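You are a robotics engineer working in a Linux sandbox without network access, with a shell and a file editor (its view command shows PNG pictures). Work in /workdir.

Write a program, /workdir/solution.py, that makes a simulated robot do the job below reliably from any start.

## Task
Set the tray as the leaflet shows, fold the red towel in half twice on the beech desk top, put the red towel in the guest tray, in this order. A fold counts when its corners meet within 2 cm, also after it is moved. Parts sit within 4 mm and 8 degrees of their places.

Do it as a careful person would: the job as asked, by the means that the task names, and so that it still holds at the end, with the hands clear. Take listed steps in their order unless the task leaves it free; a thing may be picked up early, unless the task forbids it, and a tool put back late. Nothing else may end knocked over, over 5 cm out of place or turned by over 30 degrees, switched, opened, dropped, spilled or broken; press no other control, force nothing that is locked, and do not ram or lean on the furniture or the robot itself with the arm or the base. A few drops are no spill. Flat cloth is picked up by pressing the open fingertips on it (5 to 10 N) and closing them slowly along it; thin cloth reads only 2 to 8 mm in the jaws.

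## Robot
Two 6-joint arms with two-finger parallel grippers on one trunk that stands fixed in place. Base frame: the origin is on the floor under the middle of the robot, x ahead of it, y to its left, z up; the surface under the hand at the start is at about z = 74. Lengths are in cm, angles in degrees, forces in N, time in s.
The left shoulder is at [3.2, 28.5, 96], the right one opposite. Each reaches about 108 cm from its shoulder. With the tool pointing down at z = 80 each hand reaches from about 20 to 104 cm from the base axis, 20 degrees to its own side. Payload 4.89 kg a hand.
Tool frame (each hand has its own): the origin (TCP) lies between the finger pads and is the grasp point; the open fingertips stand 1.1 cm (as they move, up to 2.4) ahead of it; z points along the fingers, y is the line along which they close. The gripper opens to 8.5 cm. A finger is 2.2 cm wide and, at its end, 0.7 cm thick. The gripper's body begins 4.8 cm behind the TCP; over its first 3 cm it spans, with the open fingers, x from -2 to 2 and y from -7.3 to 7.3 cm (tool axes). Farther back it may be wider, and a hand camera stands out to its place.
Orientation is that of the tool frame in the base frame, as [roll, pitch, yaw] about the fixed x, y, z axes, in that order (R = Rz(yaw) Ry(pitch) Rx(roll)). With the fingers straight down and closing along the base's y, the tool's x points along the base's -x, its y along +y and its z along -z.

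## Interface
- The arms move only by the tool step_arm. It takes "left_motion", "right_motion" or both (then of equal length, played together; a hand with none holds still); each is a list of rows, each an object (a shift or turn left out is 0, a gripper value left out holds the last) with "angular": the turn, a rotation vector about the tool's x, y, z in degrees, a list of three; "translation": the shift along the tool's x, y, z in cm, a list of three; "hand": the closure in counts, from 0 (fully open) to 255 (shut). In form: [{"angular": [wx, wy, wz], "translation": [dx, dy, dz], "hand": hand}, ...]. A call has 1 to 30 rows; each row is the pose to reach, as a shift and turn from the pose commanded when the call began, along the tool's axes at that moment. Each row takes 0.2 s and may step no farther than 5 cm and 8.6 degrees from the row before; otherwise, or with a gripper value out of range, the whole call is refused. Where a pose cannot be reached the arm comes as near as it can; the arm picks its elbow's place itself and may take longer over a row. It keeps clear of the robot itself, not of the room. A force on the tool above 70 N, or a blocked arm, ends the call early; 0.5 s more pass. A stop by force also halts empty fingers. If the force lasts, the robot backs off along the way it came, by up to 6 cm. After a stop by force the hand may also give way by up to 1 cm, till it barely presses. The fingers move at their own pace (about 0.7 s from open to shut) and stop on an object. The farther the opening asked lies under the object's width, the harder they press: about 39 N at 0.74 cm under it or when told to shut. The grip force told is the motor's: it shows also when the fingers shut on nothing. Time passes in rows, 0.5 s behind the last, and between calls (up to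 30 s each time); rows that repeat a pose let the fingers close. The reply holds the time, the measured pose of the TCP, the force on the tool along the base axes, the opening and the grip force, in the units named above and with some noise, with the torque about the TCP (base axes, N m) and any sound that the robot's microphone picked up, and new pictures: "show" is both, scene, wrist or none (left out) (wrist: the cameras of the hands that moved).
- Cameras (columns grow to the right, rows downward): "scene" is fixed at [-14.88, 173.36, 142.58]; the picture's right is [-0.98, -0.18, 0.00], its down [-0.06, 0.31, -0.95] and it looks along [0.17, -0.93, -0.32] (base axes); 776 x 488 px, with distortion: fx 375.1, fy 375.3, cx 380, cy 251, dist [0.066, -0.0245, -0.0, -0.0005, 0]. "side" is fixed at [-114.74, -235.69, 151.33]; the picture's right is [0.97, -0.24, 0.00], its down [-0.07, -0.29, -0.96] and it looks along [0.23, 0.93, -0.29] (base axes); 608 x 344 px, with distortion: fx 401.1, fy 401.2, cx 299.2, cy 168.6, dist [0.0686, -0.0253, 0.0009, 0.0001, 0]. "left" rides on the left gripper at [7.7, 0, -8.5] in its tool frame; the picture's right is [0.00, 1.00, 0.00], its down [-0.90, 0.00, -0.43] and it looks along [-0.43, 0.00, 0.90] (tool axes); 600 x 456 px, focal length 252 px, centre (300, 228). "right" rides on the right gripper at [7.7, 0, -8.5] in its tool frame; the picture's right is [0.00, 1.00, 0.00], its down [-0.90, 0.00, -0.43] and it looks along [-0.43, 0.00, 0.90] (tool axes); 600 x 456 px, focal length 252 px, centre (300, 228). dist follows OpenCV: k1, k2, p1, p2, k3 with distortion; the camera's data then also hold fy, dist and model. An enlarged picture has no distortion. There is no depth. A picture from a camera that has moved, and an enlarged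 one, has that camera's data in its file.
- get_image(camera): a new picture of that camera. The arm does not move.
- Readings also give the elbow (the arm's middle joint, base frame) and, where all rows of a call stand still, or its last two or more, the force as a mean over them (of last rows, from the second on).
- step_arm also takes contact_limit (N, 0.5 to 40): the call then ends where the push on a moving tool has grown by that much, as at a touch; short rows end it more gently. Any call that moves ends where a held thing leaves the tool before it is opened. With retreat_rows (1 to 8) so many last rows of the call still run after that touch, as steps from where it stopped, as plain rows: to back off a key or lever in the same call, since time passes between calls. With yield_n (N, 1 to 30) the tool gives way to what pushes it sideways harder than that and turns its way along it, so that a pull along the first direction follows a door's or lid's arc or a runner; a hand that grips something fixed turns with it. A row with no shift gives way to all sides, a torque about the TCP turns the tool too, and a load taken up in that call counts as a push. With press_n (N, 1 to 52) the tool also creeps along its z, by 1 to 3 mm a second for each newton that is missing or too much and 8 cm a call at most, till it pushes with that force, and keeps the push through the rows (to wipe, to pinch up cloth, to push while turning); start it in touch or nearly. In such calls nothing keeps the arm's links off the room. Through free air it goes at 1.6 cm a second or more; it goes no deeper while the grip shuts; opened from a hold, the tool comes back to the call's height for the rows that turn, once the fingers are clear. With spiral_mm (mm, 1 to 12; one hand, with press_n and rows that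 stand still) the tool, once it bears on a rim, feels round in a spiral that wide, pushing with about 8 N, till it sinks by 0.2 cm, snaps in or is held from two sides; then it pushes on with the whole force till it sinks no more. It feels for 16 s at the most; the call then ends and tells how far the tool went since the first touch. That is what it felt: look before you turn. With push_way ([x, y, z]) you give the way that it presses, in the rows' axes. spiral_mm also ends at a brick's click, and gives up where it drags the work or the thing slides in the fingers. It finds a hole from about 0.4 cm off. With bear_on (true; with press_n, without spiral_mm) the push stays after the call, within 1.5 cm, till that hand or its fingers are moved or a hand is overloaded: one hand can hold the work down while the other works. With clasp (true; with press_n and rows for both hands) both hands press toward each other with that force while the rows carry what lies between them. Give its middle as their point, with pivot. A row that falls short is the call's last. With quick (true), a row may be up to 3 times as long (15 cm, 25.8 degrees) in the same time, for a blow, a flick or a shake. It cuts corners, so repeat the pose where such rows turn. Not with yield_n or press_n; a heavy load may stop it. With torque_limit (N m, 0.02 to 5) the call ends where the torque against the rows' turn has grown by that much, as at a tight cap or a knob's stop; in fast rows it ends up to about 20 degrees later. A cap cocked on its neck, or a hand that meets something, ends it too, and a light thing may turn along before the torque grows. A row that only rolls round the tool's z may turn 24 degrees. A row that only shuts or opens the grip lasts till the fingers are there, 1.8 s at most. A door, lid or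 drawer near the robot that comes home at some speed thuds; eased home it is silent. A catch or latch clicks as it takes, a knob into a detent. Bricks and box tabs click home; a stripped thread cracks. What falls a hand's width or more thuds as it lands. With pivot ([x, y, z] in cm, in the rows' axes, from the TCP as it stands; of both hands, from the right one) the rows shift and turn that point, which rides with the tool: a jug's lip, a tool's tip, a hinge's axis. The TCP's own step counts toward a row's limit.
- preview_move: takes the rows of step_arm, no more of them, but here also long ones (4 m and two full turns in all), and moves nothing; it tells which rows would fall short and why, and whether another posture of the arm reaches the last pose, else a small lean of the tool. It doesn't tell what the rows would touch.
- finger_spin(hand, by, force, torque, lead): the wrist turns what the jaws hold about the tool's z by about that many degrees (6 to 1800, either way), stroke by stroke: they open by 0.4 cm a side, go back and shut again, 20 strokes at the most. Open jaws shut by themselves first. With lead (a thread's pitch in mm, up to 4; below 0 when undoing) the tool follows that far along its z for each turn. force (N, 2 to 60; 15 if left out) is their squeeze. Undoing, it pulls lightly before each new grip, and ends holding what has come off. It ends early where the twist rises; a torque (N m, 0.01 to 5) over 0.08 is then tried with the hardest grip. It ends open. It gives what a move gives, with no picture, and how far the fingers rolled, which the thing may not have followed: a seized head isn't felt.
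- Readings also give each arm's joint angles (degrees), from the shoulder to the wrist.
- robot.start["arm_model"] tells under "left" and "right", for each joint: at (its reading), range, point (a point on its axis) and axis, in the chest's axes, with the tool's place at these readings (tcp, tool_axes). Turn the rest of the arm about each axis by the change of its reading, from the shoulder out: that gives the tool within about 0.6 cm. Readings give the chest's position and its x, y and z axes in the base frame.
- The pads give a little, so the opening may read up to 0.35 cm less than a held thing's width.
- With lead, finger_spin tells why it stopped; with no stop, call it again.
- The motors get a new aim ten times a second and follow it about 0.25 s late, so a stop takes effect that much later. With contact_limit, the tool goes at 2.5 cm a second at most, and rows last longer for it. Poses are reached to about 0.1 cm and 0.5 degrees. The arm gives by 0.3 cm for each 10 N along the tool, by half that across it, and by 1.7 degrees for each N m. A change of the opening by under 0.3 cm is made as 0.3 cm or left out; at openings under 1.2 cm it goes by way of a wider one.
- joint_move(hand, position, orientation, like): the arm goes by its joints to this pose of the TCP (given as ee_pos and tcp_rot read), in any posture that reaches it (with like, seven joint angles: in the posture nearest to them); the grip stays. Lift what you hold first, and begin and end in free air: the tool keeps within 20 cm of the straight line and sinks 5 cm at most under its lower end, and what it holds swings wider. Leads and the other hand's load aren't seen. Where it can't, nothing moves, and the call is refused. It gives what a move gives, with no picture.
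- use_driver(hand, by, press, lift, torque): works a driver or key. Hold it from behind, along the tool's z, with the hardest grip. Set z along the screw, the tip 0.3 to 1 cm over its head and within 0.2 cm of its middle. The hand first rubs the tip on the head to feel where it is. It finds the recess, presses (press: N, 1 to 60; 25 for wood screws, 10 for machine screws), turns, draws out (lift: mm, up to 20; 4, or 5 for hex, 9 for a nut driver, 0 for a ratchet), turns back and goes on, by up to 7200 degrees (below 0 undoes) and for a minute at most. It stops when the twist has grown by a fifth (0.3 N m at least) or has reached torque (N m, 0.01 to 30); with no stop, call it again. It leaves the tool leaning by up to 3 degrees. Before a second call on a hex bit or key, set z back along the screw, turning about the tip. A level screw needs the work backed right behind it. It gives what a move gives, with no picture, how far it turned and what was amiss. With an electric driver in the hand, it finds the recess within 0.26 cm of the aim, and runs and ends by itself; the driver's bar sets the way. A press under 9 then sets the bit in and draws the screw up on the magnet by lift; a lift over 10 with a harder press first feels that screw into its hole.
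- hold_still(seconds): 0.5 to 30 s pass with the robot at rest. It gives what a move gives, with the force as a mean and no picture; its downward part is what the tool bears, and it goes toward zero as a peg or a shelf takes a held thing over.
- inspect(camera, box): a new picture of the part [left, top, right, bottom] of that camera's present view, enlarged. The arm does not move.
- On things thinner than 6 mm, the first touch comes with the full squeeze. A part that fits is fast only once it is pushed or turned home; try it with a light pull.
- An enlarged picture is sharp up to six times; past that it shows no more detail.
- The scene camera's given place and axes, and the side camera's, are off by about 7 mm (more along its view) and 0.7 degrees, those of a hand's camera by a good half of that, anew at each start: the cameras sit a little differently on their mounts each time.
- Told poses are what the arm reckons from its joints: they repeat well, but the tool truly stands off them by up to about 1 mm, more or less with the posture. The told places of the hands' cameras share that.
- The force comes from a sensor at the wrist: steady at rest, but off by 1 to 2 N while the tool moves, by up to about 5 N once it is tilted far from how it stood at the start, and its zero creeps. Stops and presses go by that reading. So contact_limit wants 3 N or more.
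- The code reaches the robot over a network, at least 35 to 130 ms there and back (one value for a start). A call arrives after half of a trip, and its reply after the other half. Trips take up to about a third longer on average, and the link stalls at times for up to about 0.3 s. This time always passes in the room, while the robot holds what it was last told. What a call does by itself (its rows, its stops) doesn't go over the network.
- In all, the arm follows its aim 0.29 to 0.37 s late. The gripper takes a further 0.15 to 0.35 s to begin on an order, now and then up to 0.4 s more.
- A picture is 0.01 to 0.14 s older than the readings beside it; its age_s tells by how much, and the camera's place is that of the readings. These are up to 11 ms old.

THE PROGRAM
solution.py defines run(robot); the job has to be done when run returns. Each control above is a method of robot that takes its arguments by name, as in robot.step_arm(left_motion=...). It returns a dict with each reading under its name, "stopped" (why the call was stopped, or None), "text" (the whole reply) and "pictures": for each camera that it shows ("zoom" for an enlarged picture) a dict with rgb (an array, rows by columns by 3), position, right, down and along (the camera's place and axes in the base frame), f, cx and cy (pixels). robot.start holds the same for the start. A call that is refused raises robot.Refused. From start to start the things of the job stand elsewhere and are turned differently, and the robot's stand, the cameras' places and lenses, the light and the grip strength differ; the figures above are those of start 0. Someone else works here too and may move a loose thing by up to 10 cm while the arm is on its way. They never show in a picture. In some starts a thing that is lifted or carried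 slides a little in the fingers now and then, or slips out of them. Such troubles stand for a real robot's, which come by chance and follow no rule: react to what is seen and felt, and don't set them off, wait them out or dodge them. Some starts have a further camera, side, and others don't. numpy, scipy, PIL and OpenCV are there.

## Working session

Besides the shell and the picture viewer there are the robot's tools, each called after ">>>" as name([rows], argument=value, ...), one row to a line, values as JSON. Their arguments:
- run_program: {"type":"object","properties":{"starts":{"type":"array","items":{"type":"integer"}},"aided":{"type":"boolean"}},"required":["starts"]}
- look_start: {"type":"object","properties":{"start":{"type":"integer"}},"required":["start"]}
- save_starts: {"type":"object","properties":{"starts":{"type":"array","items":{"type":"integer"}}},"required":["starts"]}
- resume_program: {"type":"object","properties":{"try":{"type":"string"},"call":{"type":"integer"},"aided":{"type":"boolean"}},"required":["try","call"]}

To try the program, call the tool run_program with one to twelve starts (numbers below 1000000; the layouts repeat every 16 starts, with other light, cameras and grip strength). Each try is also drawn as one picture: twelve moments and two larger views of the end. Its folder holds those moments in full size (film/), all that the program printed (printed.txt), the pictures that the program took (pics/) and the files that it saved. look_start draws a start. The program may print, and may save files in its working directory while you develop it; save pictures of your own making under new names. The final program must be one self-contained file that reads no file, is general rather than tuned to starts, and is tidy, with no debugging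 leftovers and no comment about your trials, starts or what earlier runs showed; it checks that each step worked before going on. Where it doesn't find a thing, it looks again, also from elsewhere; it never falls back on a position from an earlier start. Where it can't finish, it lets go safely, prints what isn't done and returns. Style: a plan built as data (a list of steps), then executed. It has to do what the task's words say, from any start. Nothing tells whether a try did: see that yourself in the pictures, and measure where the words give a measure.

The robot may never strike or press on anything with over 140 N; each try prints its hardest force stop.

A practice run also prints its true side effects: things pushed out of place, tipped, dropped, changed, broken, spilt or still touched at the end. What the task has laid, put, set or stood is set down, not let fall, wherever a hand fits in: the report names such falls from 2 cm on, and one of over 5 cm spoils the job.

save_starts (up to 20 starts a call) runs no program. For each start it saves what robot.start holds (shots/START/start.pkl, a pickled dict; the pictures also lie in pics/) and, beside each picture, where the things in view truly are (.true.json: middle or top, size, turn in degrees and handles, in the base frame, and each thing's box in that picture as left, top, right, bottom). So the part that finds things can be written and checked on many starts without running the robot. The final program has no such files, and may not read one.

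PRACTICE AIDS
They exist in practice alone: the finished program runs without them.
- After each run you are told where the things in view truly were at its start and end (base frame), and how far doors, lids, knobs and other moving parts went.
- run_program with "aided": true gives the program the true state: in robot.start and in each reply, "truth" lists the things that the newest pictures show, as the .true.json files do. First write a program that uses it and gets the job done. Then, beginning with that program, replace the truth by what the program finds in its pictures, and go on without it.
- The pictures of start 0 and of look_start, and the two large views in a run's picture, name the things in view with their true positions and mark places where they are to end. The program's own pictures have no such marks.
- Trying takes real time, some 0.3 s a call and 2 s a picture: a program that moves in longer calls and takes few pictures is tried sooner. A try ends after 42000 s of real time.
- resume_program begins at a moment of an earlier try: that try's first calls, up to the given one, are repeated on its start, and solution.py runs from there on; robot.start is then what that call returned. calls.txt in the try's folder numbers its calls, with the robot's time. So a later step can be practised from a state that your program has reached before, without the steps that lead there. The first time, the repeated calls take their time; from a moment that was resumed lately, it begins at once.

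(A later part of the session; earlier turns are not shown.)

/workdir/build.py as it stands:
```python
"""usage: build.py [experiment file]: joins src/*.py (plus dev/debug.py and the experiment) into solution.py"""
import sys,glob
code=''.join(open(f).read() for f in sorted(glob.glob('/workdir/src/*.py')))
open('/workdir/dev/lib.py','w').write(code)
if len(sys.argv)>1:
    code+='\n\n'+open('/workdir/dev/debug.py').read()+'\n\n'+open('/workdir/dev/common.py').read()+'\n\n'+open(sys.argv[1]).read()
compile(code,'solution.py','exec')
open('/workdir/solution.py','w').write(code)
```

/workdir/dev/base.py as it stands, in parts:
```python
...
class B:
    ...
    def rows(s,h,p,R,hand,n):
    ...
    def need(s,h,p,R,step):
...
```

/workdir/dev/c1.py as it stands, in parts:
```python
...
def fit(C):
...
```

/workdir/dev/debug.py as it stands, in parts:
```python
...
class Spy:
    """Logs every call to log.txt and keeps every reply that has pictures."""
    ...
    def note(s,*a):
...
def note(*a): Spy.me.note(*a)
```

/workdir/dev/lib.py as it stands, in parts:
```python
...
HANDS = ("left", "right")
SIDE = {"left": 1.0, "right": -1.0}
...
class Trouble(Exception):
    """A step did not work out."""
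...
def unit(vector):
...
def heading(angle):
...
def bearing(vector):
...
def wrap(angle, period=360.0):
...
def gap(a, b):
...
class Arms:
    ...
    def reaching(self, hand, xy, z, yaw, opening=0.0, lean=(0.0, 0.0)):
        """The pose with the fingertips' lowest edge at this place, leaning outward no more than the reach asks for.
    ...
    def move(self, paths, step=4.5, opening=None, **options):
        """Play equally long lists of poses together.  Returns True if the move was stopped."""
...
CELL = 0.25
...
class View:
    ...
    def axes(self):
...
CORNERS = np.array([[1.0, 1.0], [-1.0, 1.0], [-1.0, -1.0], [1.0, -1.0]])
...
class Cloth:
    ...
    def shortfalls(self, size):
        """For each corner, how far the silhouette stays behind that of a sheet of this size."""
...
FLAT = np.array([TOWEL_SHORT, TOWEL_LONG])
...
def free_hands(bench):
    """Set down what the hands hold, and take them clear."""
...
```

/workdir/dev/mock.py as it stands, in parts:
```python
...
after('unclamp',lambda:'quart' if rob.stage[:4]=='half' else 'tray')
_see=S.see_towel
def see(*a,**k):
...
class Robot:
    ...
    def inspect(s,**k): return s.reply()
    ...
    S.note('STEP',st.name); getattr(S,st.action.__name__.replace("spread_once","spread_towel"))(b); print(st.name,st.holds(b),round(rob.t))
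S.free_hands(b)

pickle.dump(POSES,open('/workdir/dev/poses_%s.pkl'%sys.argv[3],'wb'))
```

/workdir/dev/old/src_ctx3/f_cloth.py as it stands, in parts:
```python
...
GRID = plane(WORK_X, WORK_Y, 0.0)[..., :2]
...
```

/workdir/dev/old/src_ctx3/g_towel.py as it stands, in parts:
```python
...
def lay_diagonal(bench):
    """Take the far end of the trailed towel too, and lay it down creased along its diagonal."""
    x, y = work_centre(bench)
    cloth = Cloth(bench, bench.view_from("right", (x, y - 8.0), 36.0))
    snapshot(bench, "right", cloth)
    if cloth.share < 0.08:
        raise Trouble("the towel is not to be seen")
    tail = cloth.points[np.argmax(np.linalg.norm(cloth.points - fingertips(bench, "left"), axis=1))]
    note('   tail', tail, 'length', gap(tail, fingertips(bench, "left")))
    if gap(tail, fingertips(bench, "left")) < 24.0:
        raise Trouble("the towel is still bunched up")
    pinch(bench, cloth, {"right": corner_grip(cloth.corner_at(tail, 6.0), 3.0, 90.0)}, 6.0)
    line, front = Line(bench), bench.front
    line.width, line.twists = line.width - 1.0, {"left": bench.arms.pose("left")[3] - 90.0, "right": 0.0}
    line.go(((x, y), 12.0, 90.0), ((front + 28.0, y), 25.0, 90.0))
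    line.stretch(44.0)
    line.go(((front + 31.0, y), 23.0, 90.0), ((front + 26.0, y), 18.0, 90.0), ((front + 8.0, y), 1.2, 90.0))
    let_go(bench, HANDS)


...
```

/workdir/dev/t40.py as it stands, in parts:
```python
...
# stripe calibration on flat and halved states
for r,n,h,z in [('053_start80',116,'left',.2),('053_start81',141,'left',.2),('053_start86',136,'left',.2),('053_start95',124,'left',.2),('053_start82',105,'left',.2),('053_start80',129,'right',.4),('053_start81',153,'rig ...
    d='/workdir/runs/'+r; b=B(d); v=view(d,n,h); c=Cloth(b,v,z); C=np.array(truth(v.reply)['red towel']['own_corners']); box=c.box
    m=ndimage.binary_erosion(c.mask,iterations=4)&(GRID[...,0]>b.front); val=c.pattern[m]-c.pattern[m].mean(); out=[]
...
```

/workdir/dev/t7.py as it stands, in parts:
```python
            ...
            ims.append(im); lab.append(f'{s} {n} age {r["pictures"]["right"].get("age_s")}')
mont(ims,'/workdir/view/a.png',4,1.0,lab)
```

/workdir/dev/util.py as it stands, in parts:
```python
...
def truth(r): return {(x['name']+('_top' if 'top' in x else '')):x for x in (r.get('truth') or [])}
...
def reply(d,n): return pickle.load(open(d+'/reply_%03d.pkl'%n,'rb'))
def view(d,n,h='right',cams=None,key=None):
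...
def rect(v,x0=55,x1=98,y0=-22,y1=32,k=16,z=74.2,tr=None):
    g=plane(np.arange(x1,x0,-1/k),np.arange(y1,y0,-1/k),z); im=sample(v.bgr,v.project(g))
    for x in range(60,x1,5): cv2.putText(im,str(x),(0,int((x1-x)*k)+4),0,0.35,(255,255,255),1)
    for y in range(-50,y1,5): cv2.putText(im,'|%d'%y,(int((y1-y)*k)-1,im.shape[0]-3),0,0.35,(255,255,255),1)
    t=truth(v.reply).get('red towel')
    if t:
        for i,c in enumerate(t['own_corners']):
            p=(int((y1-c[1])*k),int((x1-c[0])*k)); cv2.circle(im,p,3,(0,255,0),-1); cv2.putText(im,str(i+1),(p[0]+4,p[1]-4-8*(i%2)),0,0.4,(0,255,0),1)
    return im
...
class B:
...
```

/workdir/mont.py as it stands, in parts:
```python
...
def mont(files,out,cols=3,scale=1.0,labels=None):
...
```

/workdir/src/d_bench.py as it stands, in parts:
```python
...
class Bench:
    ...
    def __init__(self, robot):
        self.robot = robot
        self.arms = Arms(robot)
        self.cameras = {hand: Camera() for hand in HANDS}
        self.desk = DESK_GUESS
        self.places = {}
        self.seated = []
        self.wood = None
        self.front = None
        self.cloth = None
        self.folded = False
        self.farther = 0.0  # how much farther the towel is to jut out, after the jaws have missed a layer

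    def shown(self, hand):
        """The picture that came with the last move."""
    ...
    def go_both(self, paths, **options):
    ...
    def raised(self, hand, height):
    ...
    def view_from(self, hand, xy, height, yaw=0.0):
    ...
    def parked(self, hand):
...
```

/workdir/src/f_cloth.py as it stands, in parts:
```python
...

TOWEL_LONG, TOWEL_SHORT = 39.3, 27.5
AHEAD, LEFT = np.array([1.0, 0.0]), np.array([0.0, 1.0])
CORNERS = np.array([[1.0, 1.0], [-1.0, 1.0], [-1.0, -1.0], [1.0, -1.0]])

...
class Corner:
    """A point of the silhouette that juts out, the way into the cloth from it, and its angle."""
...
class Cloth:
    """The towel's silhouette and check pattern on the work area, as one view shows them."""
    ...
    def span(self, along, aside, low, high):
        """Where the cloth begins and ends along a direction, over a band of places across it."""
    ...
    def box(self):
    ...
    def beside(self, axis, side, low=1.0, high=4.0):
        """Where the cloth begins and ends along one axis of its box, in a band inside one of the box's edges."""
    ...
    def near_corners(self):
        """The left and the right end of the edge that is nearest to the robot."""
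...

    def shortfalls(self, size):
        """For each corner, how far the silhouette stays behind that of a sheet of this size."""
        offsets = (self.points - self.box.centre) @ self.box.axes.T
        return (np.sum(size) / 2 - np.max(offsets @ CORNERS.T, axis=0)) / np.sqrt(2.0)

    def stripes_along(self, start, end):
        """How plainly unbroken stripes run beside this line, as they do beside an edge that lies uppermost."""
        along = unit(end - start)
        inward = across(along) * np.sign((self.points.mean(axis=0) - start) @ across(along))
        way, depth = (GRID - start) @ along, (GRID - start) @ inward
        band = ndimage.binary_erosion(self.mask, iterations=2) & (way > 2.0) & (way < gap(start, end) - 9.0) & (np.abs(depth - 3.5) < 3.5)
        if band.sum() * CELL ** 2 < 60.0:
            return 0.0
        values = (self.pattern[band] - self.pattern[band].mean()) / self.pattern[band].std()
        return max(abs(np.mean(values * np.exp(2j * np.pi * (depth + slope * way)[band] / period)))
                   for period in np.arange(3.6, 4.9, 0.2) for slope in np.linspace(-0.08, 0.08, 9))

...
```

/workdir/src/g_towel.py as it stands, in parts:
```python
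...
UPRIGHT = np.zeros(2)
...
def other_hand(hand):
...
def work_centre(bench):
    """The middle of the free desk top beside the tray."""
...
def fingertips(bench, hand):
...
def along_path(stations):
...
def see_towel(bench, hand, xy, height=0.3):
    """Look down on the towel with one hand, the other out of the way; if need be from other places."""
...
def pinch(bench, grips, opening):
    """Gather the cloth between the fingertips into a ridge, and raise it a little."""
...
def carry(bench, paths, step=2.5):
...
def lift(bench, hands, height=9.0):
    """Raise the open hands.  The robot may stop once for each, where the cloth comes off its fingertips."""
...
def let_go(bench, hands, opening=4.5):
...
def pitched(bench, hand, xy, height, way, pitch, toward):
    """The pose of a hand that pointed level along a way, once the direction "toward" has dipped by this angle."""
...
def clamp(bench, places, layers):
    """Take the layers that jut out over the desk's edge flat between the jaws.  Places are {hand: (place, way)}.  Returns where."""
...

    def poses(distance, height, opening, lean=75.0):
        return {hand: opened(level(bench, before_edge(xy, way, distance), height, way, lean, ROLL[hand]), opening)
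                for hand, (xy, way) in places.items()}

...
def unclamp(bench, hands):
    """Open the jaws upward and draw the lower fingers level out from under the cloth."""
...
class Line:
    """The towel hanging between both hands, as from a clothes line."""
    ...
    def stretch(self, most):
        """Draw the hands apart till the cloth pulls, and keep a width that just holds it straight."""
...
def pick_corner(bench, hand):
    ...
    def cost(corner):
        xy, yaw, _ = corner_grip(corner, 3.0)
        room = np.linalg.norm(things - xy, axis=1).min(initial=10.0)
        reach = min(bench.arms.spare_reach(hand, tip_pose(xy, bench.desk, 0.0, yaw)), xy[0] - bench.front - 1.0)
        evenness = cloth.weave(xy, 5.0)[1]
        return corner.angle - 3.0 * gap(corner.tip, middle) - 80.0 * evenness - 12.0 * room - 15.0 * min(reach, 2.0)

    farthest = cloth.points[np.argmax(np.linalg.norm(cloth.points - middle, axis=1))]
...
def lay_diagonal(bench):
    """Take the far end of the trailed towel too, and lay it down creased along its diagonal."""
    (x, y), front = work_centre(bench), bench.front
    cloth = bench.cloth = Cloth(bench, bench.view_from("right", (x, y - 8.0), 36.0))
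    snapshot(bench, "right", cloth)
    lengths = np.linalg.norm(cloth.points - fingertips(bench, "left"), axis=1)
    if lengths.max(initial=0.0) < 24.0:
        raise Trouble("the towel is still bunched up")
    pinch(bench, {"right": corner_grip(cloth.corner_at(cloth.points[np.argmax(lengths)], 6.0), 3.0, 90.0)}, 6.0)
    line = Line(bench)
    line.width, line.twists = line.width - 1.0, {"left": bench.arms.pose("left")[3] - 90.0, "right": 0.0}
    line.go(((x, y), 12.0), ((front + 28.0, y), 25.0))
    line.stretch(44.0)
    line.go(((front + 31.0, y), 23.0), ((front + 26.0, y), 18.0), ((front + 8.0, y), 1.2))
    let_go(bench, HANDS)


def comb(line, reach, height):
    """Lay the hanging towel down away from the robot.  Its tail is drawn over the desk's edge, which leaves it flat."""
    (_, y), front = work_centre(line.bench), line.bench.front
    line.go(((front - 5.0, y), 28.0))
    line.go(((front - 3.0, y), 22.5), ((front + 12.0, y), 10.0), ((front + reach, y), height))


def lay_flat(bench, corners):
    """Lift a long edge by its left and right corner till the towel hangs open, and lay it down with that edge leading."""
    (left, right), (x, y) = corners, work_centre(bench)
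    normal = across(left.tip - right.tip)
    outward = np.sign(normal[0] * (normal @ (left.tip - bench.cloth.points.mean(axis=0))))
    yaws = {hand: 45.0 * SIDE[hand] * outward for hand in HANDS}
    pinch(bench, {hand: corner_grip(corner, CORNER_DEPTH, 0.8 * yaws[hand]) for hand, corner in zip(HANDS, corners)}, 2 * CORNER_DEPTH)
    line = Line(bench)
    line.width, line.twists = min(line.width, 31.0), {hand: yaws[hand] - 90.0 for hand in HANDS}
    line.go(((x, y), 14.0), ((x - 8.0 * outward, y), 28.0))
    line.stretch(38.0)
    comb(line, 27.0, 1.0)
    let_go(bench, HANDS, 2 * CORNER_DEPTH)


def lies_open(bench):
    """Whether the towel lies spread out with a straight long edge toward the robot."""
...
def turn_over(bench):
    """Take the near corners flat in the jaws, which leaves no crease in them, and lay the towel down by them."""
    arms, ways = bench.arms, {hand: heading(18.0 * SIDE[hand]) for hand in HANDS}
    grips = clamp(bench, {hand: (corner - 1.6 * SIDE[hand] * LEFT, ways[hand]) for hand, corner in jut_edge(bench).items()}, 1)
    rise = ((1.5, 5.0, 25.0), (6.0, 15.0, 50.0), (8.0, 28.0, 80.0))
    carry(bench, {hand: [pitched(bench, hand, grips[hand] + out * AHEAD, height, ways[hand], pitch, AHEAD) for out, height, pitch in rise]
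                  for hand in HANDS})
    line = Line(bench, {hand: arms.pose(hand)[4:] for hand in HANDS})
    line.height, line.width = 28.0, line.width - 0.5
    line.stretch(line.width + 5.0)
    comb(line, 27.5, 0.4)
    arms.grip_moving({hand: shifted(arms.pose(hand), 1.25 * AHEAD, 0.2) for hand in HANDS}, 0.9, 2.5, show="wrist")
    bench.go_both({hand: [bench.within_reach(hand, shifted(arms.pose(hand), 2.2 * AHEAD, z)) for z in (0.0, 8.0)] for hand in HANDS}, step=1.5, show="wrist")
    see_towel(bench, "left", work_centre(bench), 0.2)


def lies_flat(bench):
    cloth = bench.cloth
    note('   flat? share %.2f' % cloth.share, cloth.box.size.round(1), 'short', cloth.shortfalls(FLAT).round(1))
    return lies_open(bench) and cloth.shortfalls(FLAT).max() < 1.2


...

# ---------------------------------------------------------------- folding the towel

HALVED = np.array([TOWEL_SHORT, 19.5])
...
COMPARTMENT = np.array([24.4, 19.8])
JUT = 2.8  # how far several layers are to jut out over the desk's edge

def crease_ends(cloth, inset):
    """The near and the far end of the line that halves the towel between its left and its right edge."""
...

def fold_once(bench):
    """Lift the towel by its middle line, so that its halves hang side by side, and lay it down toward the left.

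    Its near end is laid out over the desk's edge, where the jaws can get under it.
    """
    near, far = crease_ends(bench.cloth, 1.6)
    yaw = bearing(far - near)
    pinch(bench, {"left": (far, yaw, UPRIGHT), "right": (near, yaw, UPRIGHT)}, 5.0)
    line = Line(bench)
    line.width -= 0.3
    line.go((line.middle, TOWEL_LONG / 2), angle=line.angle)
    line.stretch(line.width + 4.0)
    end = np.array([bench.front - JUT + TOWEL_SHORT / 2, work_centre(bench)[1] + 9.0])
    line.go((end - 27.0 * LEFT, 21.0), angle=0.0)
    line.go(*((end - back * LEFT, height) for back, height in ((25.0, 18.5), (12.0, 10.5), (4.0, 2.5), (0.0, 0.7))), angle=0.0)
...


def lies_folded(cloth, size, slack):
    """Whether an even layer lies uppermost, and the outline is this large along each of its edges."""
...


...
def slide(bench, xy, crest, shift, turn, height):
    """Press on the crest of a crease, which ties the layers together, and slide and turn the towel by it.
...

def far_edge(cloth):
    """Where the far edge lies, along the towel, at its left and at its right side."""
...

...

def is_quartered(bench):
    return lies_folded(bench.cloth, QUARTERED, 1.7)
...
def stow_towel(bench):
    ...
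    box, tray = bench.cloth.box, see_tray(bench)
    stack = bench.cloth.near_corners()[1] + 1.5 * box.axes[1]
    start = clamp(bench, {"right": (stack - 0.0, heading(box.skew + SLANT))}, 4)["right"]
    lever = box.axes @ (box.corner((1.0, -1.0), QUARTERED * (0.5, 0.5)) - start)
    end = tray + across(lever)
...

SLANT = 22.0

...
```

```bash
cd /workdir && python - <<'E'
s=open('src/f_cloth.py').read()
s=s.replace('''TOWEL_LONG, TOWEL_SHORT = 39.3, 27.5
''','''TOWEL_LONG, TOWEL_SHORT = 39.3, 27.5
CHECK = 4.42  # from one stripe of the towel to the next
''')
s=s.replace('''    def stripes_along(self''','''    def stripe_near(self, position, along, region):
        """Where the stripe nearest to this position along a direction runs, judged from a region of the cloth."""
        region = region & ndimage.binary_erosion(self.mask & self.seen, iterations=2)
        if region.sum() * CELL ** 2 < 10.0:
            raise Trouble("the towel's stripes are not to be seen")
        phase = 2 * np.pi * (GRID[region] @ along - position) / CHECK
        waves = np.column_stack([wave(order * phase) for order in (1, 2, 0) for wave in (np.cos, np.sin)])
        return position + CHECK * bearing(-np.linalg.lstsq(waves, self.pattern[region], rcond=None)[0]) / 360.0

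    def stripes_along(self''')
open('src/f_cloth.py','w').write(s)
E
python build.py dev/e_all.py; cd dev; cat > t41.py <<'E'
from util import *
ims=[]
for r,nf,nh,na,nc in [('053_start80',116,129,142,135),('053_start81',141,153,166,159),('053_start82',105,118,131,124),('053_start86',136,148,161,154)]:
    d='/workdir/runs/'+r; b=B(d); c=Cloth(b,view(d,nf,'left'),.2); box=c.box; mid=box.centre@box.axes[0]; off=c.stripe_near(mid,box.axes[0],c.mask)-mid
    v=view(d,nh); c=Cloth(b,v,.4); box=c.box; away,left=box.axes; out=[]
    for sg in (1,-1):
        far=c.beside(0,sg,2,6)[1]; reg=(GRID[...,0]>b.front)&(sg*(GRID-box.centre)@left>4)&(GRID[...,0]<b.front+14)
        near=c.stripe_near(far-13.75+off,away,reg)-off-13.75; y=box.centre@left+sg*8
        out.append('%.2f (far %.2f)'%((near*away+y*left)[0],((far+.15-27.5)*away+y*left)[0]))
    print(r,'off %.2f'%off,'near edge L,R',out,'clamped',truth(reply(d,nc))['red towel']['own_corners'])
    for h in HANDS:
        v=view(d,na,h); c=Cloth(b,v,.4); ims.append(rect(v,int(b.front)-5,int(b.front)+14,-14,22,k=14,z=74.4))
        y=v.reply[h+'_ee_pos'][1]; edge=SIDE[h]*c.span(SIDE[h]*LEFT,AHEAD,b.front,b.front+3)[1]
        reg=(GRID[...,0]>b.front)&(GRID[...,0]<b.front+8.5)&(np.abs(GRID[...,1]-edge)<4.5)
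        g=b.front-2.8+13.75
        print('   ',h,'edge y %.2f'%edge,'tail x %.2f'%(c.stripe_near(g-off,AHEAD,reg)+off-13.75),(reg&c.mask&c.seen).sum()/16, truth(v.reply)['red towel']['own_corners'] if h=='right' else '')
mont(ims,'/workdir/view/a.png',4,1.0)
E
python t41.py
```

```text
053_start80 off 0.52 near edge L,R ['54.44 (far 54.17)', '54.45 (far 54.39)'] clamped [[54.8, -2.7, 75.0], [81.9, -2.8, 75.1], [82.3, -2.7, 74.1], [54.8, -2.6, 74.9]]
    left edge y 12.75 tail x 54.43 37.625 
    right edge y -7.00 tail x 54.66 37.375 [[67.6, -6.2, 85.0], [55.4, -6.6, 72.9], [55.1, -6.8, 73.8], [67.5, -6.0, 85.2]]
053_start81 off 0.60 near edge L,R ['54.50 (far 54.43)', '54.25 (far 54.87)'] clamped [[54.4, -3.0, 75.1], [81.7, -2.6, 74.4], [82.5, -2.7, 74.1], [55.0, -2.2, 74.9]]
    left edge y 11.75 tail x 54.85 39.3125 
    right edge y -7.75 tail x 55.44 34.5625 [[67.6, -6.4, 85.4], [56.4, -7.7, 74.1], [55.7, -7.8, 74.6], [67.6, -5.5, 85.0]]
053_start82 off -0.43 near edge L,R ['54.55 (far 54.64)', '54.76 (far 54.90)'] clamped [[82.3, -3.1, 74.7], [54.8, -3.1, 75.1], [54.7, -2.3, 75.0], [80.6, -1.2, 74.1]]
    left edge y 12.50 tail x 55.32 38.25 
    right edge y -7.25 tail x 55.90 36.4375 [[55.6, -7.3, 73.8], [67.9, -6.7, 85.1], [67.8, -5.9, 85.5], [57.1, -5.6, 75.2]]
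053_start86 off -0.49 near edge L,R ['59.48 (far 59.43)', '59.43 (far 59.38)'] clamped [[87.2, -3.2, 74.2], [59.5, -2.2, 75.0], [59.3, 0.0, 75.1], [86.5, -2.8, 74.1]]
    left edge y 13.50 tail x 60.03 37.125 
    right edge y -6.25 tail x 60.25 37.125 [[59.9, -6.3, 73.1], [72.6, -5.9, 85.2], [72.4, -3.9, 85.8], [60.2, -6.1, 74.1]]
```

View /workdir/view/a.png

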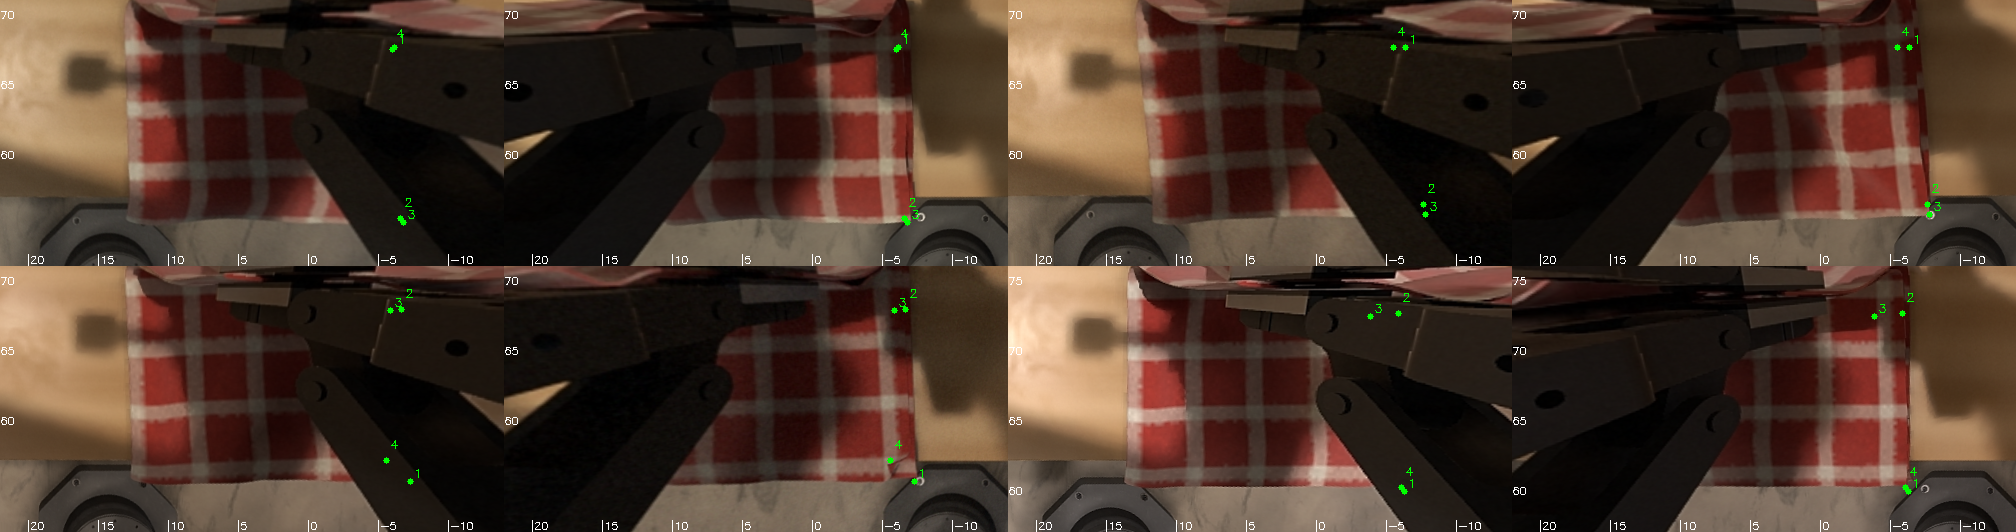

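```bash
cd /workdir/dev; cat > t42.py <<'E'
from util import *
from c1 import fit
ims=[];names=[];rows=[]
for d in sorted(glob.glob('/workdir/runs/03[56]_*')+glob.glob('/workdir/runs/05[23]_*')):
    L=open(d+'/log.txt').read().split('\n'); k=0
    for i,l in enumerate(L):
        if 'STEP fold' in l: break
        m=re.match(r'#(\d+) .*inspect.*camera=left',l)
        if m and any('flat?' in x for x in L[i:i+4]) and k<2:
            k+=1; n=int(m.group(1)); b=B(d); v=view(d,n-1,'left'); z=view(d,n,'left',key='zoom'); c=Cloth(b,v,.2); C=np.array(truth(v.reply)['red towel']['own_corners']); e=fit(C); box=c.box
            if c.share<.9: continue
            for s,old in zip(CORNERS,c.shortfalls(FLAT)):
                ed=np.array([c.beside(0,s[1],3.5,7)[int(s[0]>0)],c.beside(1,s[0],3.5,7)[int(s[1]>0)]]); p=ed@box.axes
                sh=(ed@s-np.max(c.points@box.axes.T@s))/2**.5; j=np.linalg.norm(C[:,:2]-p,axis=1).argmin(); tr=((p-C[j,:2])@box.axes.T@s)/2**.5
                rows.append((round(tr,1),round(C[j,2]-74.1,1),round(sh,1),round(old,1),'F' if s[0]>0 else 'N'))
                if tr>0.45 or sh>0.55 or C[j,2]>74.9:
                    ims.append(rect(z,int(p[0])-4,int(p[0])+5,int(p[1])-4,int(p[1])+5,k=24)); names.append('%s %.1f z%.1f v%.1f'%(d[-2:],tr,C[j,2]-74.1,sh))
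rows.sort(); print(len(rows)); print(' '.join('%s/%s/%s/%s%s'%r for r in rows))
mont(ims,'/workdir/view/a.png',9,1.0,names)
E
python t42.py
```

```text
104
-0.8/0.3/-0.3/0.0F -0.7/0.3/-0.4/0.1F -0.7/0.8/-0.6/0.1F -0.6/0.3/-0.1/-0.1F -0.5/0.0/0.4/0.8F -0.5/0.3/-0.2/-0.1F -0.5/0.4/-0.2/0.2N -0.5/0.5/-0.2/-0.0F -0.4/0.0/-0.2/0.2N -0.4/0.0/0.0/0.3F -0.4/0.0/0.0/0.4F -0.4/0.0/0.0/0.5N -0.4/0.0/0.5/1.2F -0.4/0.1/-0.3/0.2N -0.4/0.2/-0.2/-0.2F -0.4/0.2/-0.2/0.2F -0.4/0.2/-0.1/-0.1F -0.3/0.0/0.1/-0.0F -0.3/0.0/0.1/0.3F -0.3/0.0/0.2/0.5F -0.3/0.0/0.2/0.5N -0.3/0.0/0.2/0.6N -0.3/0.0/0.3/0.4F -0.3/0.0/0.3/0.6F -0.3/0.0/0.4/0.3F -0.3/0.2/0.1/0.2N -0.3/0.3/-0.1/0.0F -0.3/0.3/-0.0/0.1N -0.3/0.3/0.1/0.4F -0.3/0.6/-0.0/0.0F -0.2/0.0/0.0/0.1N -0.2/0.0/0.0/0.2N -0.2/0.0/0.2/0.4F -0.2/0.0/0.2/0.5N -0.2/0.0/0.2/0.5N -0.2/0.0/0.2/0.6F -0.2/0.0/0.2/0.6N -0.2/0.0/0.3/0.5F -0.2/0.0/0.3/0.8N -0.2/0.0/0.4/0.6F -0.2/0.1/-0.0/0.2N -0.2/0.1/0.1/0.2N -0.2/0.1/0.2/0.4N -0.2/0.1/0.2/0.6F -0.2/0.3/0.0/0.2N -0.2/0.4/0.0/-0.0N -0.2/1.6/-0.3/0.1F -0.1/0.0/-0.0/0.2N -0.1/0.0/0.2/0.3N -0.1/0.0/0.2/0.3N -0.1/0.0/0.3/0.4N -0.1/0.0/0.4/0.8F -0.1/0.0/0.5/0.6N -0.1/0.1/0.0/0.2N -0.1/0.2/0.2/0.2F -0.1/0.4/-0.0/0.1N -0.1/0.4/0.2/0.3N -0.1/0.5/0.2/0.1F -0.1/0.5/0.2/0.5N -0.1/0.7/0.0/0.3N -0.0/0.0/0.2/0.0N 0.0/0.0/0.2/0.2F 0.0/0.0/0.4/0.5N -0.0/0.1/0.3/0.4N -0.0/0.4/0.0/0.2F -0.0/0.5/-0.3/0.1F 0.0/0.5/0.2/0.6N 0.0/0.6/0.1/0.2N -0.0/0.8/0.0/0.5F -0.0/0.8/0.1/0.2N 0.0/1.2/-0.5/-0.4F 0.1/0.0/0.3/0.5F 0.1/0.0/0.4/0.5F 0.1/0.0/0.4/0.6N 0.1/0.0/0.5/0.6F 0.1/0.0/0.5/1.0N 0.1/0.0/0.6/1.0F 0.1/0.0/0.6/1.1N 0.1/1.2/-0.3/0.2F 0.1/1.3/-0.3/-0.1F 0.2/0.0/0.3/0.7N 0.2/0.0/0.5/0.7F 0.2/0.2/0.2/0.5N 0.2/0.2/0.4/0.4F 0.2/0.3/0.4/0.8N 0.2/0.4/0.5/0.5N 0.2/0.9/0.2/0.2F 0.3/0.0/0.5/0.7N 0.3/0.3/0.4/0.7N 0.3/0.4/0.5/0.6F 0.4/0.0/0.5/0.7N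 0.4/0.0/0.7/1.0N 0.4/0.5/0.4/0.5N 0.4/0.8/0.4/0.5N 0.4/1.0/0.1/0.6F 0.8/1.1/0.3/0.7F 1.4/0.0/1.0/1.5N 1.5/1.0/1.0/1.0F 1.6/1.1/0.9/0.9F 3.4/1.7/1.7/2.1N 3.4/1.9/2.0/2.8N 3.7/1.1/2.0/2.2N 4.0/0.1/2.1/2.4F 4.4/0.0/2.3/2.4F
```

View /workdir/view/a.png

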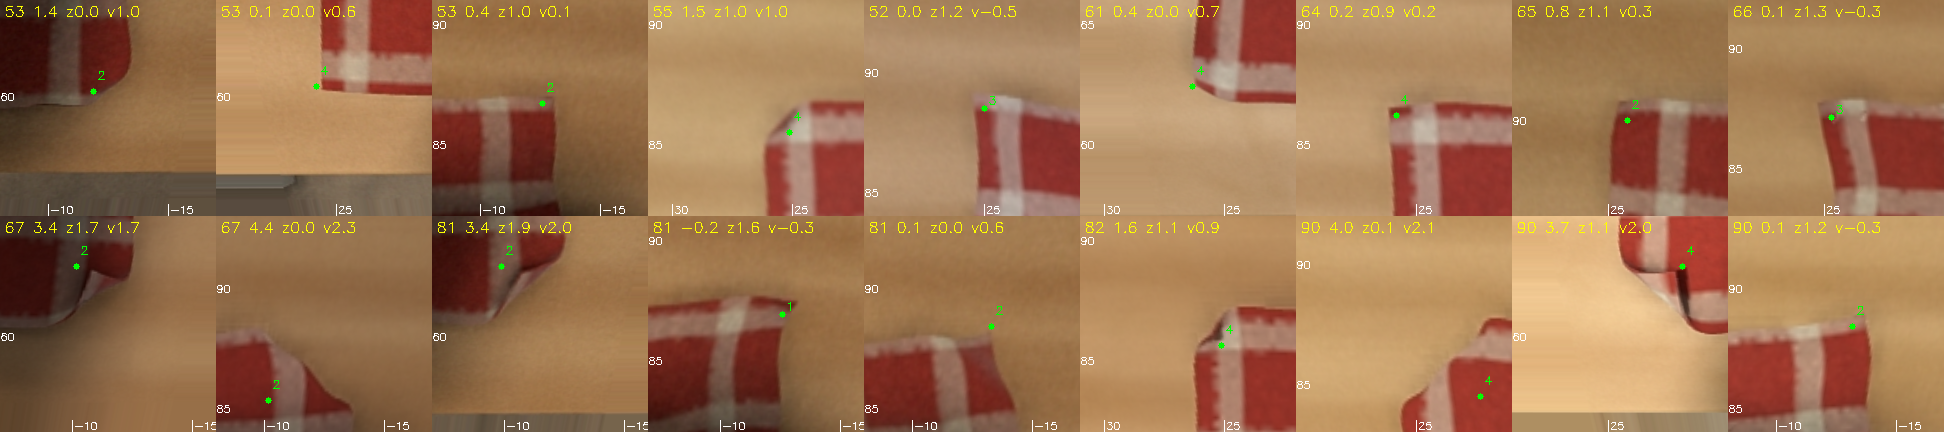

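```bash
cd /workdir && python - <<'E'
s=open('src/f_cloth.py').read()
a=s.index("    def shortfalls(self, size):"); b=s.index("    def stripe_near(")
s=s[:a]+'''    def turned_corners(self):
        """The corners of the spread towel that are turned in: where each ought to lie, and the way into the cloth from there."""
        corners = []
        for signs in CORNERS:
            edges = np.array([self.beside(axis, signs[1 - axis], 3.5, 7.0)[int(signs[axis] > 0)] for axis in (0, 1)])
            tip, outward = edges @ self.box.axes, unit(signs @ self.box.axes)
            note('      corner', signs, '%.2f' % (tip @ outward - np.max(self.points @ outward)))
            if tip @ outward - np.max(self.points @ outward) > 0.8:
                corners.append(Corner(tip, -outward, 90.0))
        return corners

'''+s[b:]
open('src/f_cloth.py','w').write(s)

s=open('src/d_bench.py').read()
s=s.replace('''        self.folded = False
''','''        self.folded = False
        self.pinched = None  # where the corner lies by which the towel was last drawn out
        self.stripe = 0.0  # how far beyond the towel's middle a stripe runs
''')
open('src/d_bench.py','w').write(s)

s=open('src/g_towel.py').read()
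s=s.replace('''        return corner.angle - 3.0 * gap(corner.tip, middle) - 80.0 * evenness - 12.0 * room - 15.0 * min(reach, 2.0)
''','''        tried = bench.pinched is not None and gap(corner.tip, bench.pinched) < 8.0
        return corner.angle + 120.0 * tried - 3.0 * gap(corner.tip, middle) - 80.0 * evenness - 12.0 * room - 15.0 * min(reach, 2.0)
''')
s=s.replace('''    line.go(((x, y), 12.0), ((front + 28.0, y), 25.0))
    line.stretch(44.0)
    line.go(((front + 31.0, y), 23.0), ((front + 26.0, y), 18.0), ((front + 8.0, y), 1.2))
    let_go(bench, HANDS)
''','''    line.go(((x, y), 12.0), ((x - 4.0, y), 27.0))
    line.stretch(44.0)
    comb(line, 5.0, 27.0, 1.2)
    bench.pinched = fingertips(bench, "left")
    let_go(bench, HANDS)
''')
s=s.replace('''def comb(line, reach, height):''','''def comb(line, lower, reach, height):''').replace('''    line.go(((front - 3.0, y), 22.5), ((front + 12.0, y), 10.0), ((front + reach, y), height))''','''    line.go(((front - 3.0, y), 22.5 - lower), ((front + 12.0, y), 10.0 - lower / 2), ((front + reach, y), height))''')
s=s.replace("comb(line, 27.0, 1.0)","comb(line, 0.0, 27.0, 1.0)").replace("comb(line, 27.5, 0.4)","comb(line, 0.0, 27.5, 0.4)")
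s=s.replace("    (x, y), front = work_centre(bench), bench.front\n    cloth = bench.cloth = Cloth(bench, bench.view_from(","    x, y = work_centre(bench)\n    cloth = bench.cloth = Cloth(bench, bench.view_from(")
a=s.index("def lies_flat(bench):"); b=s.index("# ---------------------------------------------------------------- folding the towel")
s=s[:a]+'''def sweep(bench, corner):
    """Brush outward over a corner, just clear of the cloth, which opens a flap that is turned up."""
    hand = "left" if corner.tip[1] > bench.cloth.box.centre[1] else "right"
    yaw, other = wrap(bearing(corner.inward) + 90.0, 180.0), other_hand(hand)
    above, *way = (bench.arms.reaching(hand, corner.tip + depth * corner.inward, bench.desk + height, yaw)
                   for depth, height in ((8.0, 10.0), (7.5, 0.5), (-1.5, 0.5), (-2.5, 3.0)))
    bench.go_both({hand: [bench.raised(hand, 14.0), above], other: [bench.raised(other, 14.0), bench.parked(other)]}, opening=1.5)
    bench.arms.move({hand: way}, step=1.5, show="wrist")
    lift(bench, [hand])


def lies_flat(bench):
    note('   flat? share %.2f' % bench.cloth.share, bench.cloth.box.size.round(1))
    return lies_open(bench) and np.abs(bench.cloth.box.size - FLAT).max() < 1.5 and not bench.cloth.turned_corners()


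def smooth_towel(bench):
    """Turn the towel over, and brush its corners open, till none is turned in any more."""
    for _ in range(3):
        turn_over(bench)
        flaps = bench.cloth.turned_corners() if lies_open(bench) else []
        for corner in flaps:
            sweep(bench, corner)
        if flaps:
            see_towel(bench, "left", bench.cloth.box.centre, 0.2)
        if lies_flat(bench) or not lies_open(bench):
            return


'''+s[b:]
s=s.replace("JUT = 2.8 ","JUT = 2.6 ")
a=s.index("def fold_once(bench):"); b=s.index("def lies_folded(")
s=s[:a]+'''def lay_aside(line, end):
    line.go((end + (3.5, -27.0), 21.0), angle=0.0)
    way = (((3.5, -25.0), 18.5), ((3.5, -13.0), 10.5), ((3.5, -8.0), 4.5), ((-0.3, -3.0), 1.5), ((0.0, 0.0), 0.7))
    line.go(*((end + offset, height) for offset, height in way), angle=0.0)


def fold_once(bench):
    """Lift the towel by its middle line, so that its halves hang side by side, and lay it down toward the left.

    Its near end is drawn out over the desk's edge, where the jaws can get under it.
    """
    cloth = bench.cloth
    near, far = crease_ends(cloth, 1.6)
    yaw, middle = bearing(far - near), cloth.box.centre @ cloth.box.axes[0]
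    bench.stripe = cloth.stripe_near(middle, cloth.box.axes[0], cloth.mask) - middle
    pinch(bench, {"left": (far, yaw, UPRIGHT), "right": (near, yaw, UPRIGHT)}, 5.0)
    line = Line(bench)
    line.width -= 0.3
    line.go((line.middle, TOWEL_LONG / 2), angle=line.angle)
    line.stretch(line.width + 4.0)
    end = np.array([bench.front - JUT + TOWEL_SHORT / 2, work_centre(bench)[1] + 9.0])
    lay_aside(line, end)
    let_go(bench, HANDS, 4.0)
    bench.folded = True
    see_towel(bench, "right", end - 9.0 * LEFT, 0.4)


'''+s[b:]
a=s.index("def far_edge(cloth):"); b=s.index("def is_quartered(")
s=s[:a]+'''def near_end(bench):
    """The left and the right corner of the halved towel's near end.  That end droops, so it is reckoned from the stripes."""
    cloth, corners = bench.cloth, {}
    (away, left), ahead = cloth.box.axes, GRID[..., 0] - bench.front
    for hand, edge in zip(HANDS, cloth.beside(1, -1.0, 3.0, 7.0)[::-1]):
        region = (np.abs(GRID @ left - edge) < 5.0) & (ahead > 0.0) & (ahead < 14.0)
        middle = cloth.stripe_near(cloth.beside(0, SIDE[hand], 2.0, 6.0)[1] - TOWEL_SHORT / 2 + bench.stripe, away, region) - bench.stripe
        corners[hand] = (middle - TOWEL_SHORT / 2) * away + edge * left
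    return corners


def jut_end(bench):
    """See to it that the halved towel's near end juts out as far as the jaws need.  Returns its corners."""
    for slides in itertools.count():
        corners, box = near_end(bench), bench.cloth.box
        missing = np.array([corner[0] - bench.front + JUT + bench.farther for corner in corners.values()])
        note('   overhang', (JUT + bench.farther - missing).round(2))
        if -0.7 < missing.min() and missing.max() < 0.6:
            return corners
        if slides == 3:
            raise Trouble("the towel's end does not jut out over the desk's edge")
        turn = np.degrees((missing[0] - missing[1]) / HALVED[1]) * (np.ptp(missing) > 0.7)
        slide(bench, box.corner((1.0, 1.0), (13.0, 2.0)), box.axes[0], -(missing[0] if turn else missing.mean()) * AHEAD, turn, 0.4)


def seen_tail(bench, hand, guess):
    """Where the corner of the towel's tail lies on this hand's side, as its camera shows it from above the fold."""
    cloth, ahead = Cloth(bench, bench.shown(hand), 0.4), GRID[..., 0] - bench.front
    edge = SIDE[hand] * cloth.span(SIDE[hand] * LEFT, AHEAD, bench.front, bench.front + 3.0)[1]
    region = (np.abs(GRID[..., 1] - edge) < 4.5) & (ahead > 0.0) & (ahead < 8.5)
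    middle = cloth.stripe_near(guess[0] + TOWEL_SHORT / 2 - bench.stripe, AHEAD, region) + bench.stripe
    return np.array([middle - TOWEL_SHORT / 2, edge])


def fold_twice(bench):
    """Take the near end in the jaws, let the far end swing under and out over the desk's edge, and lay the near end on it."""
    corners = jut_end(bench)
    away, left = bench.cloth.box.axes
    grips = clamp(bench, {hand: (corners[hand] - inset * SIDE[hand] * left, away) for hand, inset in zip(HANDS, (2.2, 1.6))}, 2)
    holds = {hand: bench.cloth.box.axes @ (grips[hand] - corners[hand]) for hand in HANDS}
    half = (corners["left"] - corners["right"]) @ left / 2 - 0.1
    ends = {hand: np.array([bench.front - JUT, work_centre(bench)[1] - 3.0 + SIDE[hand] * half]) for hand in HANDS}

    def station(out, height, pitch, slope):
        """The corners so far out from where they are to lie and so high, the cloth leaving them at this slope under the way ahead."""
        return {hand: pitched(bench, hand, ends[hand] + (out + depth * heading(slope)[0], aside), height - depth * heading(slope)[1], AHEAD, pitch, AHEAD)
                for hand, (depth, aside) in holds.items()}

    def go(*stations, step=2.5):
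        carry(bench, along_path([station(*state) for state in stations]), step)

    carry(bench, {hand: [pitched(bench, hand, grips[hand] + out * away, height, away, pitch, away)
                         for out, height, pitch in ((1.5, 5.0, 25.0), (6.0, 15.0, 50.0))] for hand in HANDS})
    drawn = TOWEL_SHORT - 0.8
    for _ in range(3):
        go((8.0, 30.5, 80.0, 90.0), (-2.5, 30.5, 80.0, 90.0))
        go((0.0, 24.5, 80.0, 90.0), (16.0, 11.5, 80.0, 143.0), (drawn, 1.5, 90.0, 180.0))
        go((22.5, 7.5, 88.0, 135.0), (13.5, 11.0, 80.0, 90.0))
        tails = {hand: seen_tail(bench, hand, ends[hand]) for hand in HANDS}
        missing = tails["right"][0] - ends["right"][0]
        note('   tails', [(tails[hand] - ends[hand]).round(2) for hand in HANDS])
        if abs(missing) < 0.6:
            break
        drawn -= missing
    ends = {hand: np.array([tails[hand][0], ends[hand][1] + tails["right"][1] - ends["right"][1]]) for hand in HANDS}
    go((5.0, 7.5, 60.0, 45.0), (1.5, 2.8, 45.0, 0.0), (0.0, 1.3, 45.0, 0.0), step=1.5)
    unclamp(bench, HANDS)
    bench.stack = ends["right"]
    see_towel(bench, "right", ends["right"] + (7.0, 8.0), 0.8)


'''+s[b:]
s=s.replace('''    stack = bench.cloth.near_corners()[1] + 1.5 * box.axes[1]
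    start = clamp(bench, {"right": (stack - 0.0, heading(box.skew + SLANT))}, 4)["right"]
''','''    stack = np.array([bench.front - 0.9, bench.cloth.near_corners()[1][1] + 1.8])
    start = clamp(bench, {"right": (stack, heading(box.skew + SLANT))}, 4)["right"]
''').replace('''    bench.stack = ends["right"]
''','')
open('src/g_towel.py','w').write(s)
E
cat > dev/e_s.py <<'E'
_aside=lay_aside
def shift_after(line,end):
    line.go((end + (3.5, -27.0), 21.0), angle=0.0)
    way = (((3.5, -25.0), 18.5), ((3.5, -12.0), 10.5), ((3.5, -4.0), 2.5), ((3.5, 0.0), 0.7))
    line.go(*((end + offset, height) for offset, height in way), angle=0.0)
    note('   S3 laid')
    line.go((end+(-0.8,0),0.7),angle=0.0)
    note('   S3 shifted')
    line.go((end,0.7),angle=0.0)
    note('   S3 back')
def lay_aside(line,end):
    order=[_aside,shift_after]
    if int(abs(Spy.me.start['left_ee_pos'][0]*100+Spy.me.start['right_ee_pos'][1]*100))%2: order.reverse()
    note('   VARIANT',order[0].__name__); order[0](line,end)
    line.go((end+(3.5,-12.0),14.0),angle=0.0)
    note('   VARIANT',order[1].__name__); order[1](line,end)
E
cat dev/e_all.py dev/e_s.py > dev/e_tmp.py; python build.py dev/e_tmp.py; sed -i 's/F-2.8/F-2.6/g' dev/mock.py
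python - <<'E'
m=open('/workdir/dev/mock.py').read()
if 'seen_tail' not in m:
    m=m.replace("_see=S.see_towel","S.seen_tail=lambda b,h,g:g\nS.Cloth.stripe_near=lambda s,p,a,r:p\n_see=S.see_towel")
    m=m.replace("S.free_hands(b)\n","S.free_hands(b)\nb.cloth.box.centre=np.array([F+17,Yc])\nfor s in S.CORNERS: S.sweep(b,S.Corner(np.array([F+17,Yc])+s*(13.8,19.7),-S.unit(s),90)); print(s,POSES[-2][1]['left' if s[1]>0 else 'right'][1][:,2].round(2))\n")
open('/workdir/dev/mock.py','w').write(m)
E
python dev/mock.py 62.3 -30.5 2;  python dev/mock.py 57.3 -45 2
```

```text
spread the towel out True 78
smooth its corners True 116
fold it in half True 151
spread the towel out True 78
smooth its corners True 116
fold it in half True 150Traceback (most recent call last):
  File "/workdir/dev/mock.py", line 83, in <module>
    S.note('STEP',st.name); getattr(S,st.action.__name__.replace("spread_once","spread_towel"))(b); print(st.name,st.holds(b),round(rob.t))
                            ~~~~~~~~~~~~~~~~~~~~~~~~~~~~~~~~~~~~~~~~~~~~~~~~~~~~~~~~~~~~~~~~~~~^^^
  File "/workdir/solution.py", line 1661, in fold_twice
    go((8.0, 30.5, 80.0, 90.0), (-2.5, 30.5, 80.0, 90.0))
    ~~^^^^^^^^^^^^^^^^^^^^^^^^^^^^^^^^^^^^^^^^^^^^^^^^^^^
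  File "/workdir/solution.py", line 1655, in go
    carry(bench, along_path([station(*state) for state in stations]), step)
    ~~~~~^^^^^^^^^^^^^^^^^^^^^^^^^^^^^^^^^^^^^^^^^^^^^^^^^^^^^^^^^^^^^^^^^^
TypeError: carry() takes 2 positional arguments but 3 were given
Traceback (most recent call last):
  File "/workdir/dev/mock.py", line 83, in <module>
    S.note('STEP',st.name); getattr(S,st.action.__name__.replace("spread_once","spread_towel"))(b); print(st.name,st.holds(b),round(rob.t))
                            ~~~~~~~~~~~~~~~~~~~~~~~~~~~~~~~~~~~~~~~~~~~~~~~~~~~~~~~~~~~~~~~~~~~^^^
  File "/workdir/solution.py", line 1661, in fold_twice
    go((8.0, 30.5, 80.0, 90.0), (-2.5, 30.5, 80.0, 90.0))
    ~~^^^^^^^^^^^^^^^^^^^^^^^^^^^^^^^^^^^^^^^^^^^^^^^^^^^
  File "/workdir/solution.py", line 1655, in go
    carry(bench, along_path([station(*state) for state in stations]), step)
    ~~~~~^^^^^^^^^^^^^^^^^^^^^^^^^^^^^^^^^^^^^^^^^^^^^^^^^^^^^^^^^^^^^^^^^^
TypeError: carry() takes 2 positional arguments but 3 were given
```

```bash
cd /workdir && sed -i 's/for state in stations\]), step)/for state in stations]), step=step)/' src/g_towel.py && python build.py dev/e_tmp.py && python dev/mock.py 62.3 -30.5 2;  python dev/mock.py 57.3 -45 2
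```

```text
spread the towel out True 78
smooth its corners True 116
fold it in half True 151
fold it in half again True 185
  !! right [63.6  2.  97.4] 141 [46. -0.] 29.8 stage quart
  !! right [64.   2.6 99.7] 143 [44. -3.] 27.3 stage quart
  !! right [ 64.9   1.6 100.6] 141 [41. -6.] 25.8 stage quart
lay it in the tray True 216
[1. 1.] [ 0. -0. -1.]
[-1.  1.] [ 0. -0. -1.]
[-1. -1.] [ 0. -0. -1.]
[ 1. -1.] [ 0.1   0.03 -0.99]
spread the towel out True 78
smooth its corners True 116
fold it in half True 150
fold it in half again True 185
  joint right (np.float64(0.7), 3, [50.2, -7.7, 75.1]) 89 quart
  joint right (np.float64(3.6), 3, [51.9, -7.0, 75.1]) 90 quart
  !! right [58.7  2.1 97.7] 141 [46. -1.] 32.8 stage quart
  !! right [ 59.    2.7 100.1] 143 [43. -4.] 30.1 stage quart
  !! right [ 59.9   1.1 100.6] 141 [41. -6.] 29.4 stage quart
lay it in the tray True 217
[1. 1.] [ 0. -0. -1.]
[-1.  1.] [ 0. -0. -1.]
[-1. -1.] [ 0.  0. -1.]
[ 1. -1.] [ 0.  0. -1.]
```

```bash
cd /workdir && sed -i 's/def poses(distance, height, opening, lean=75.0)/def poses(distance, height, opening, lean=73.0)/; s/SLANT = 22.0/SLANT = 20.0/' src/g_towel.py && python build.py dev/e_tmp.py && python dev/mock.py 57.3 -45 2 | grep joint; python dev/mock.py 57.3 -30 2 | grep joint
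```

```text
  joint right (np.float64(4.4), 3, [50.4, -7.4, 75.1]) 89 quart
```

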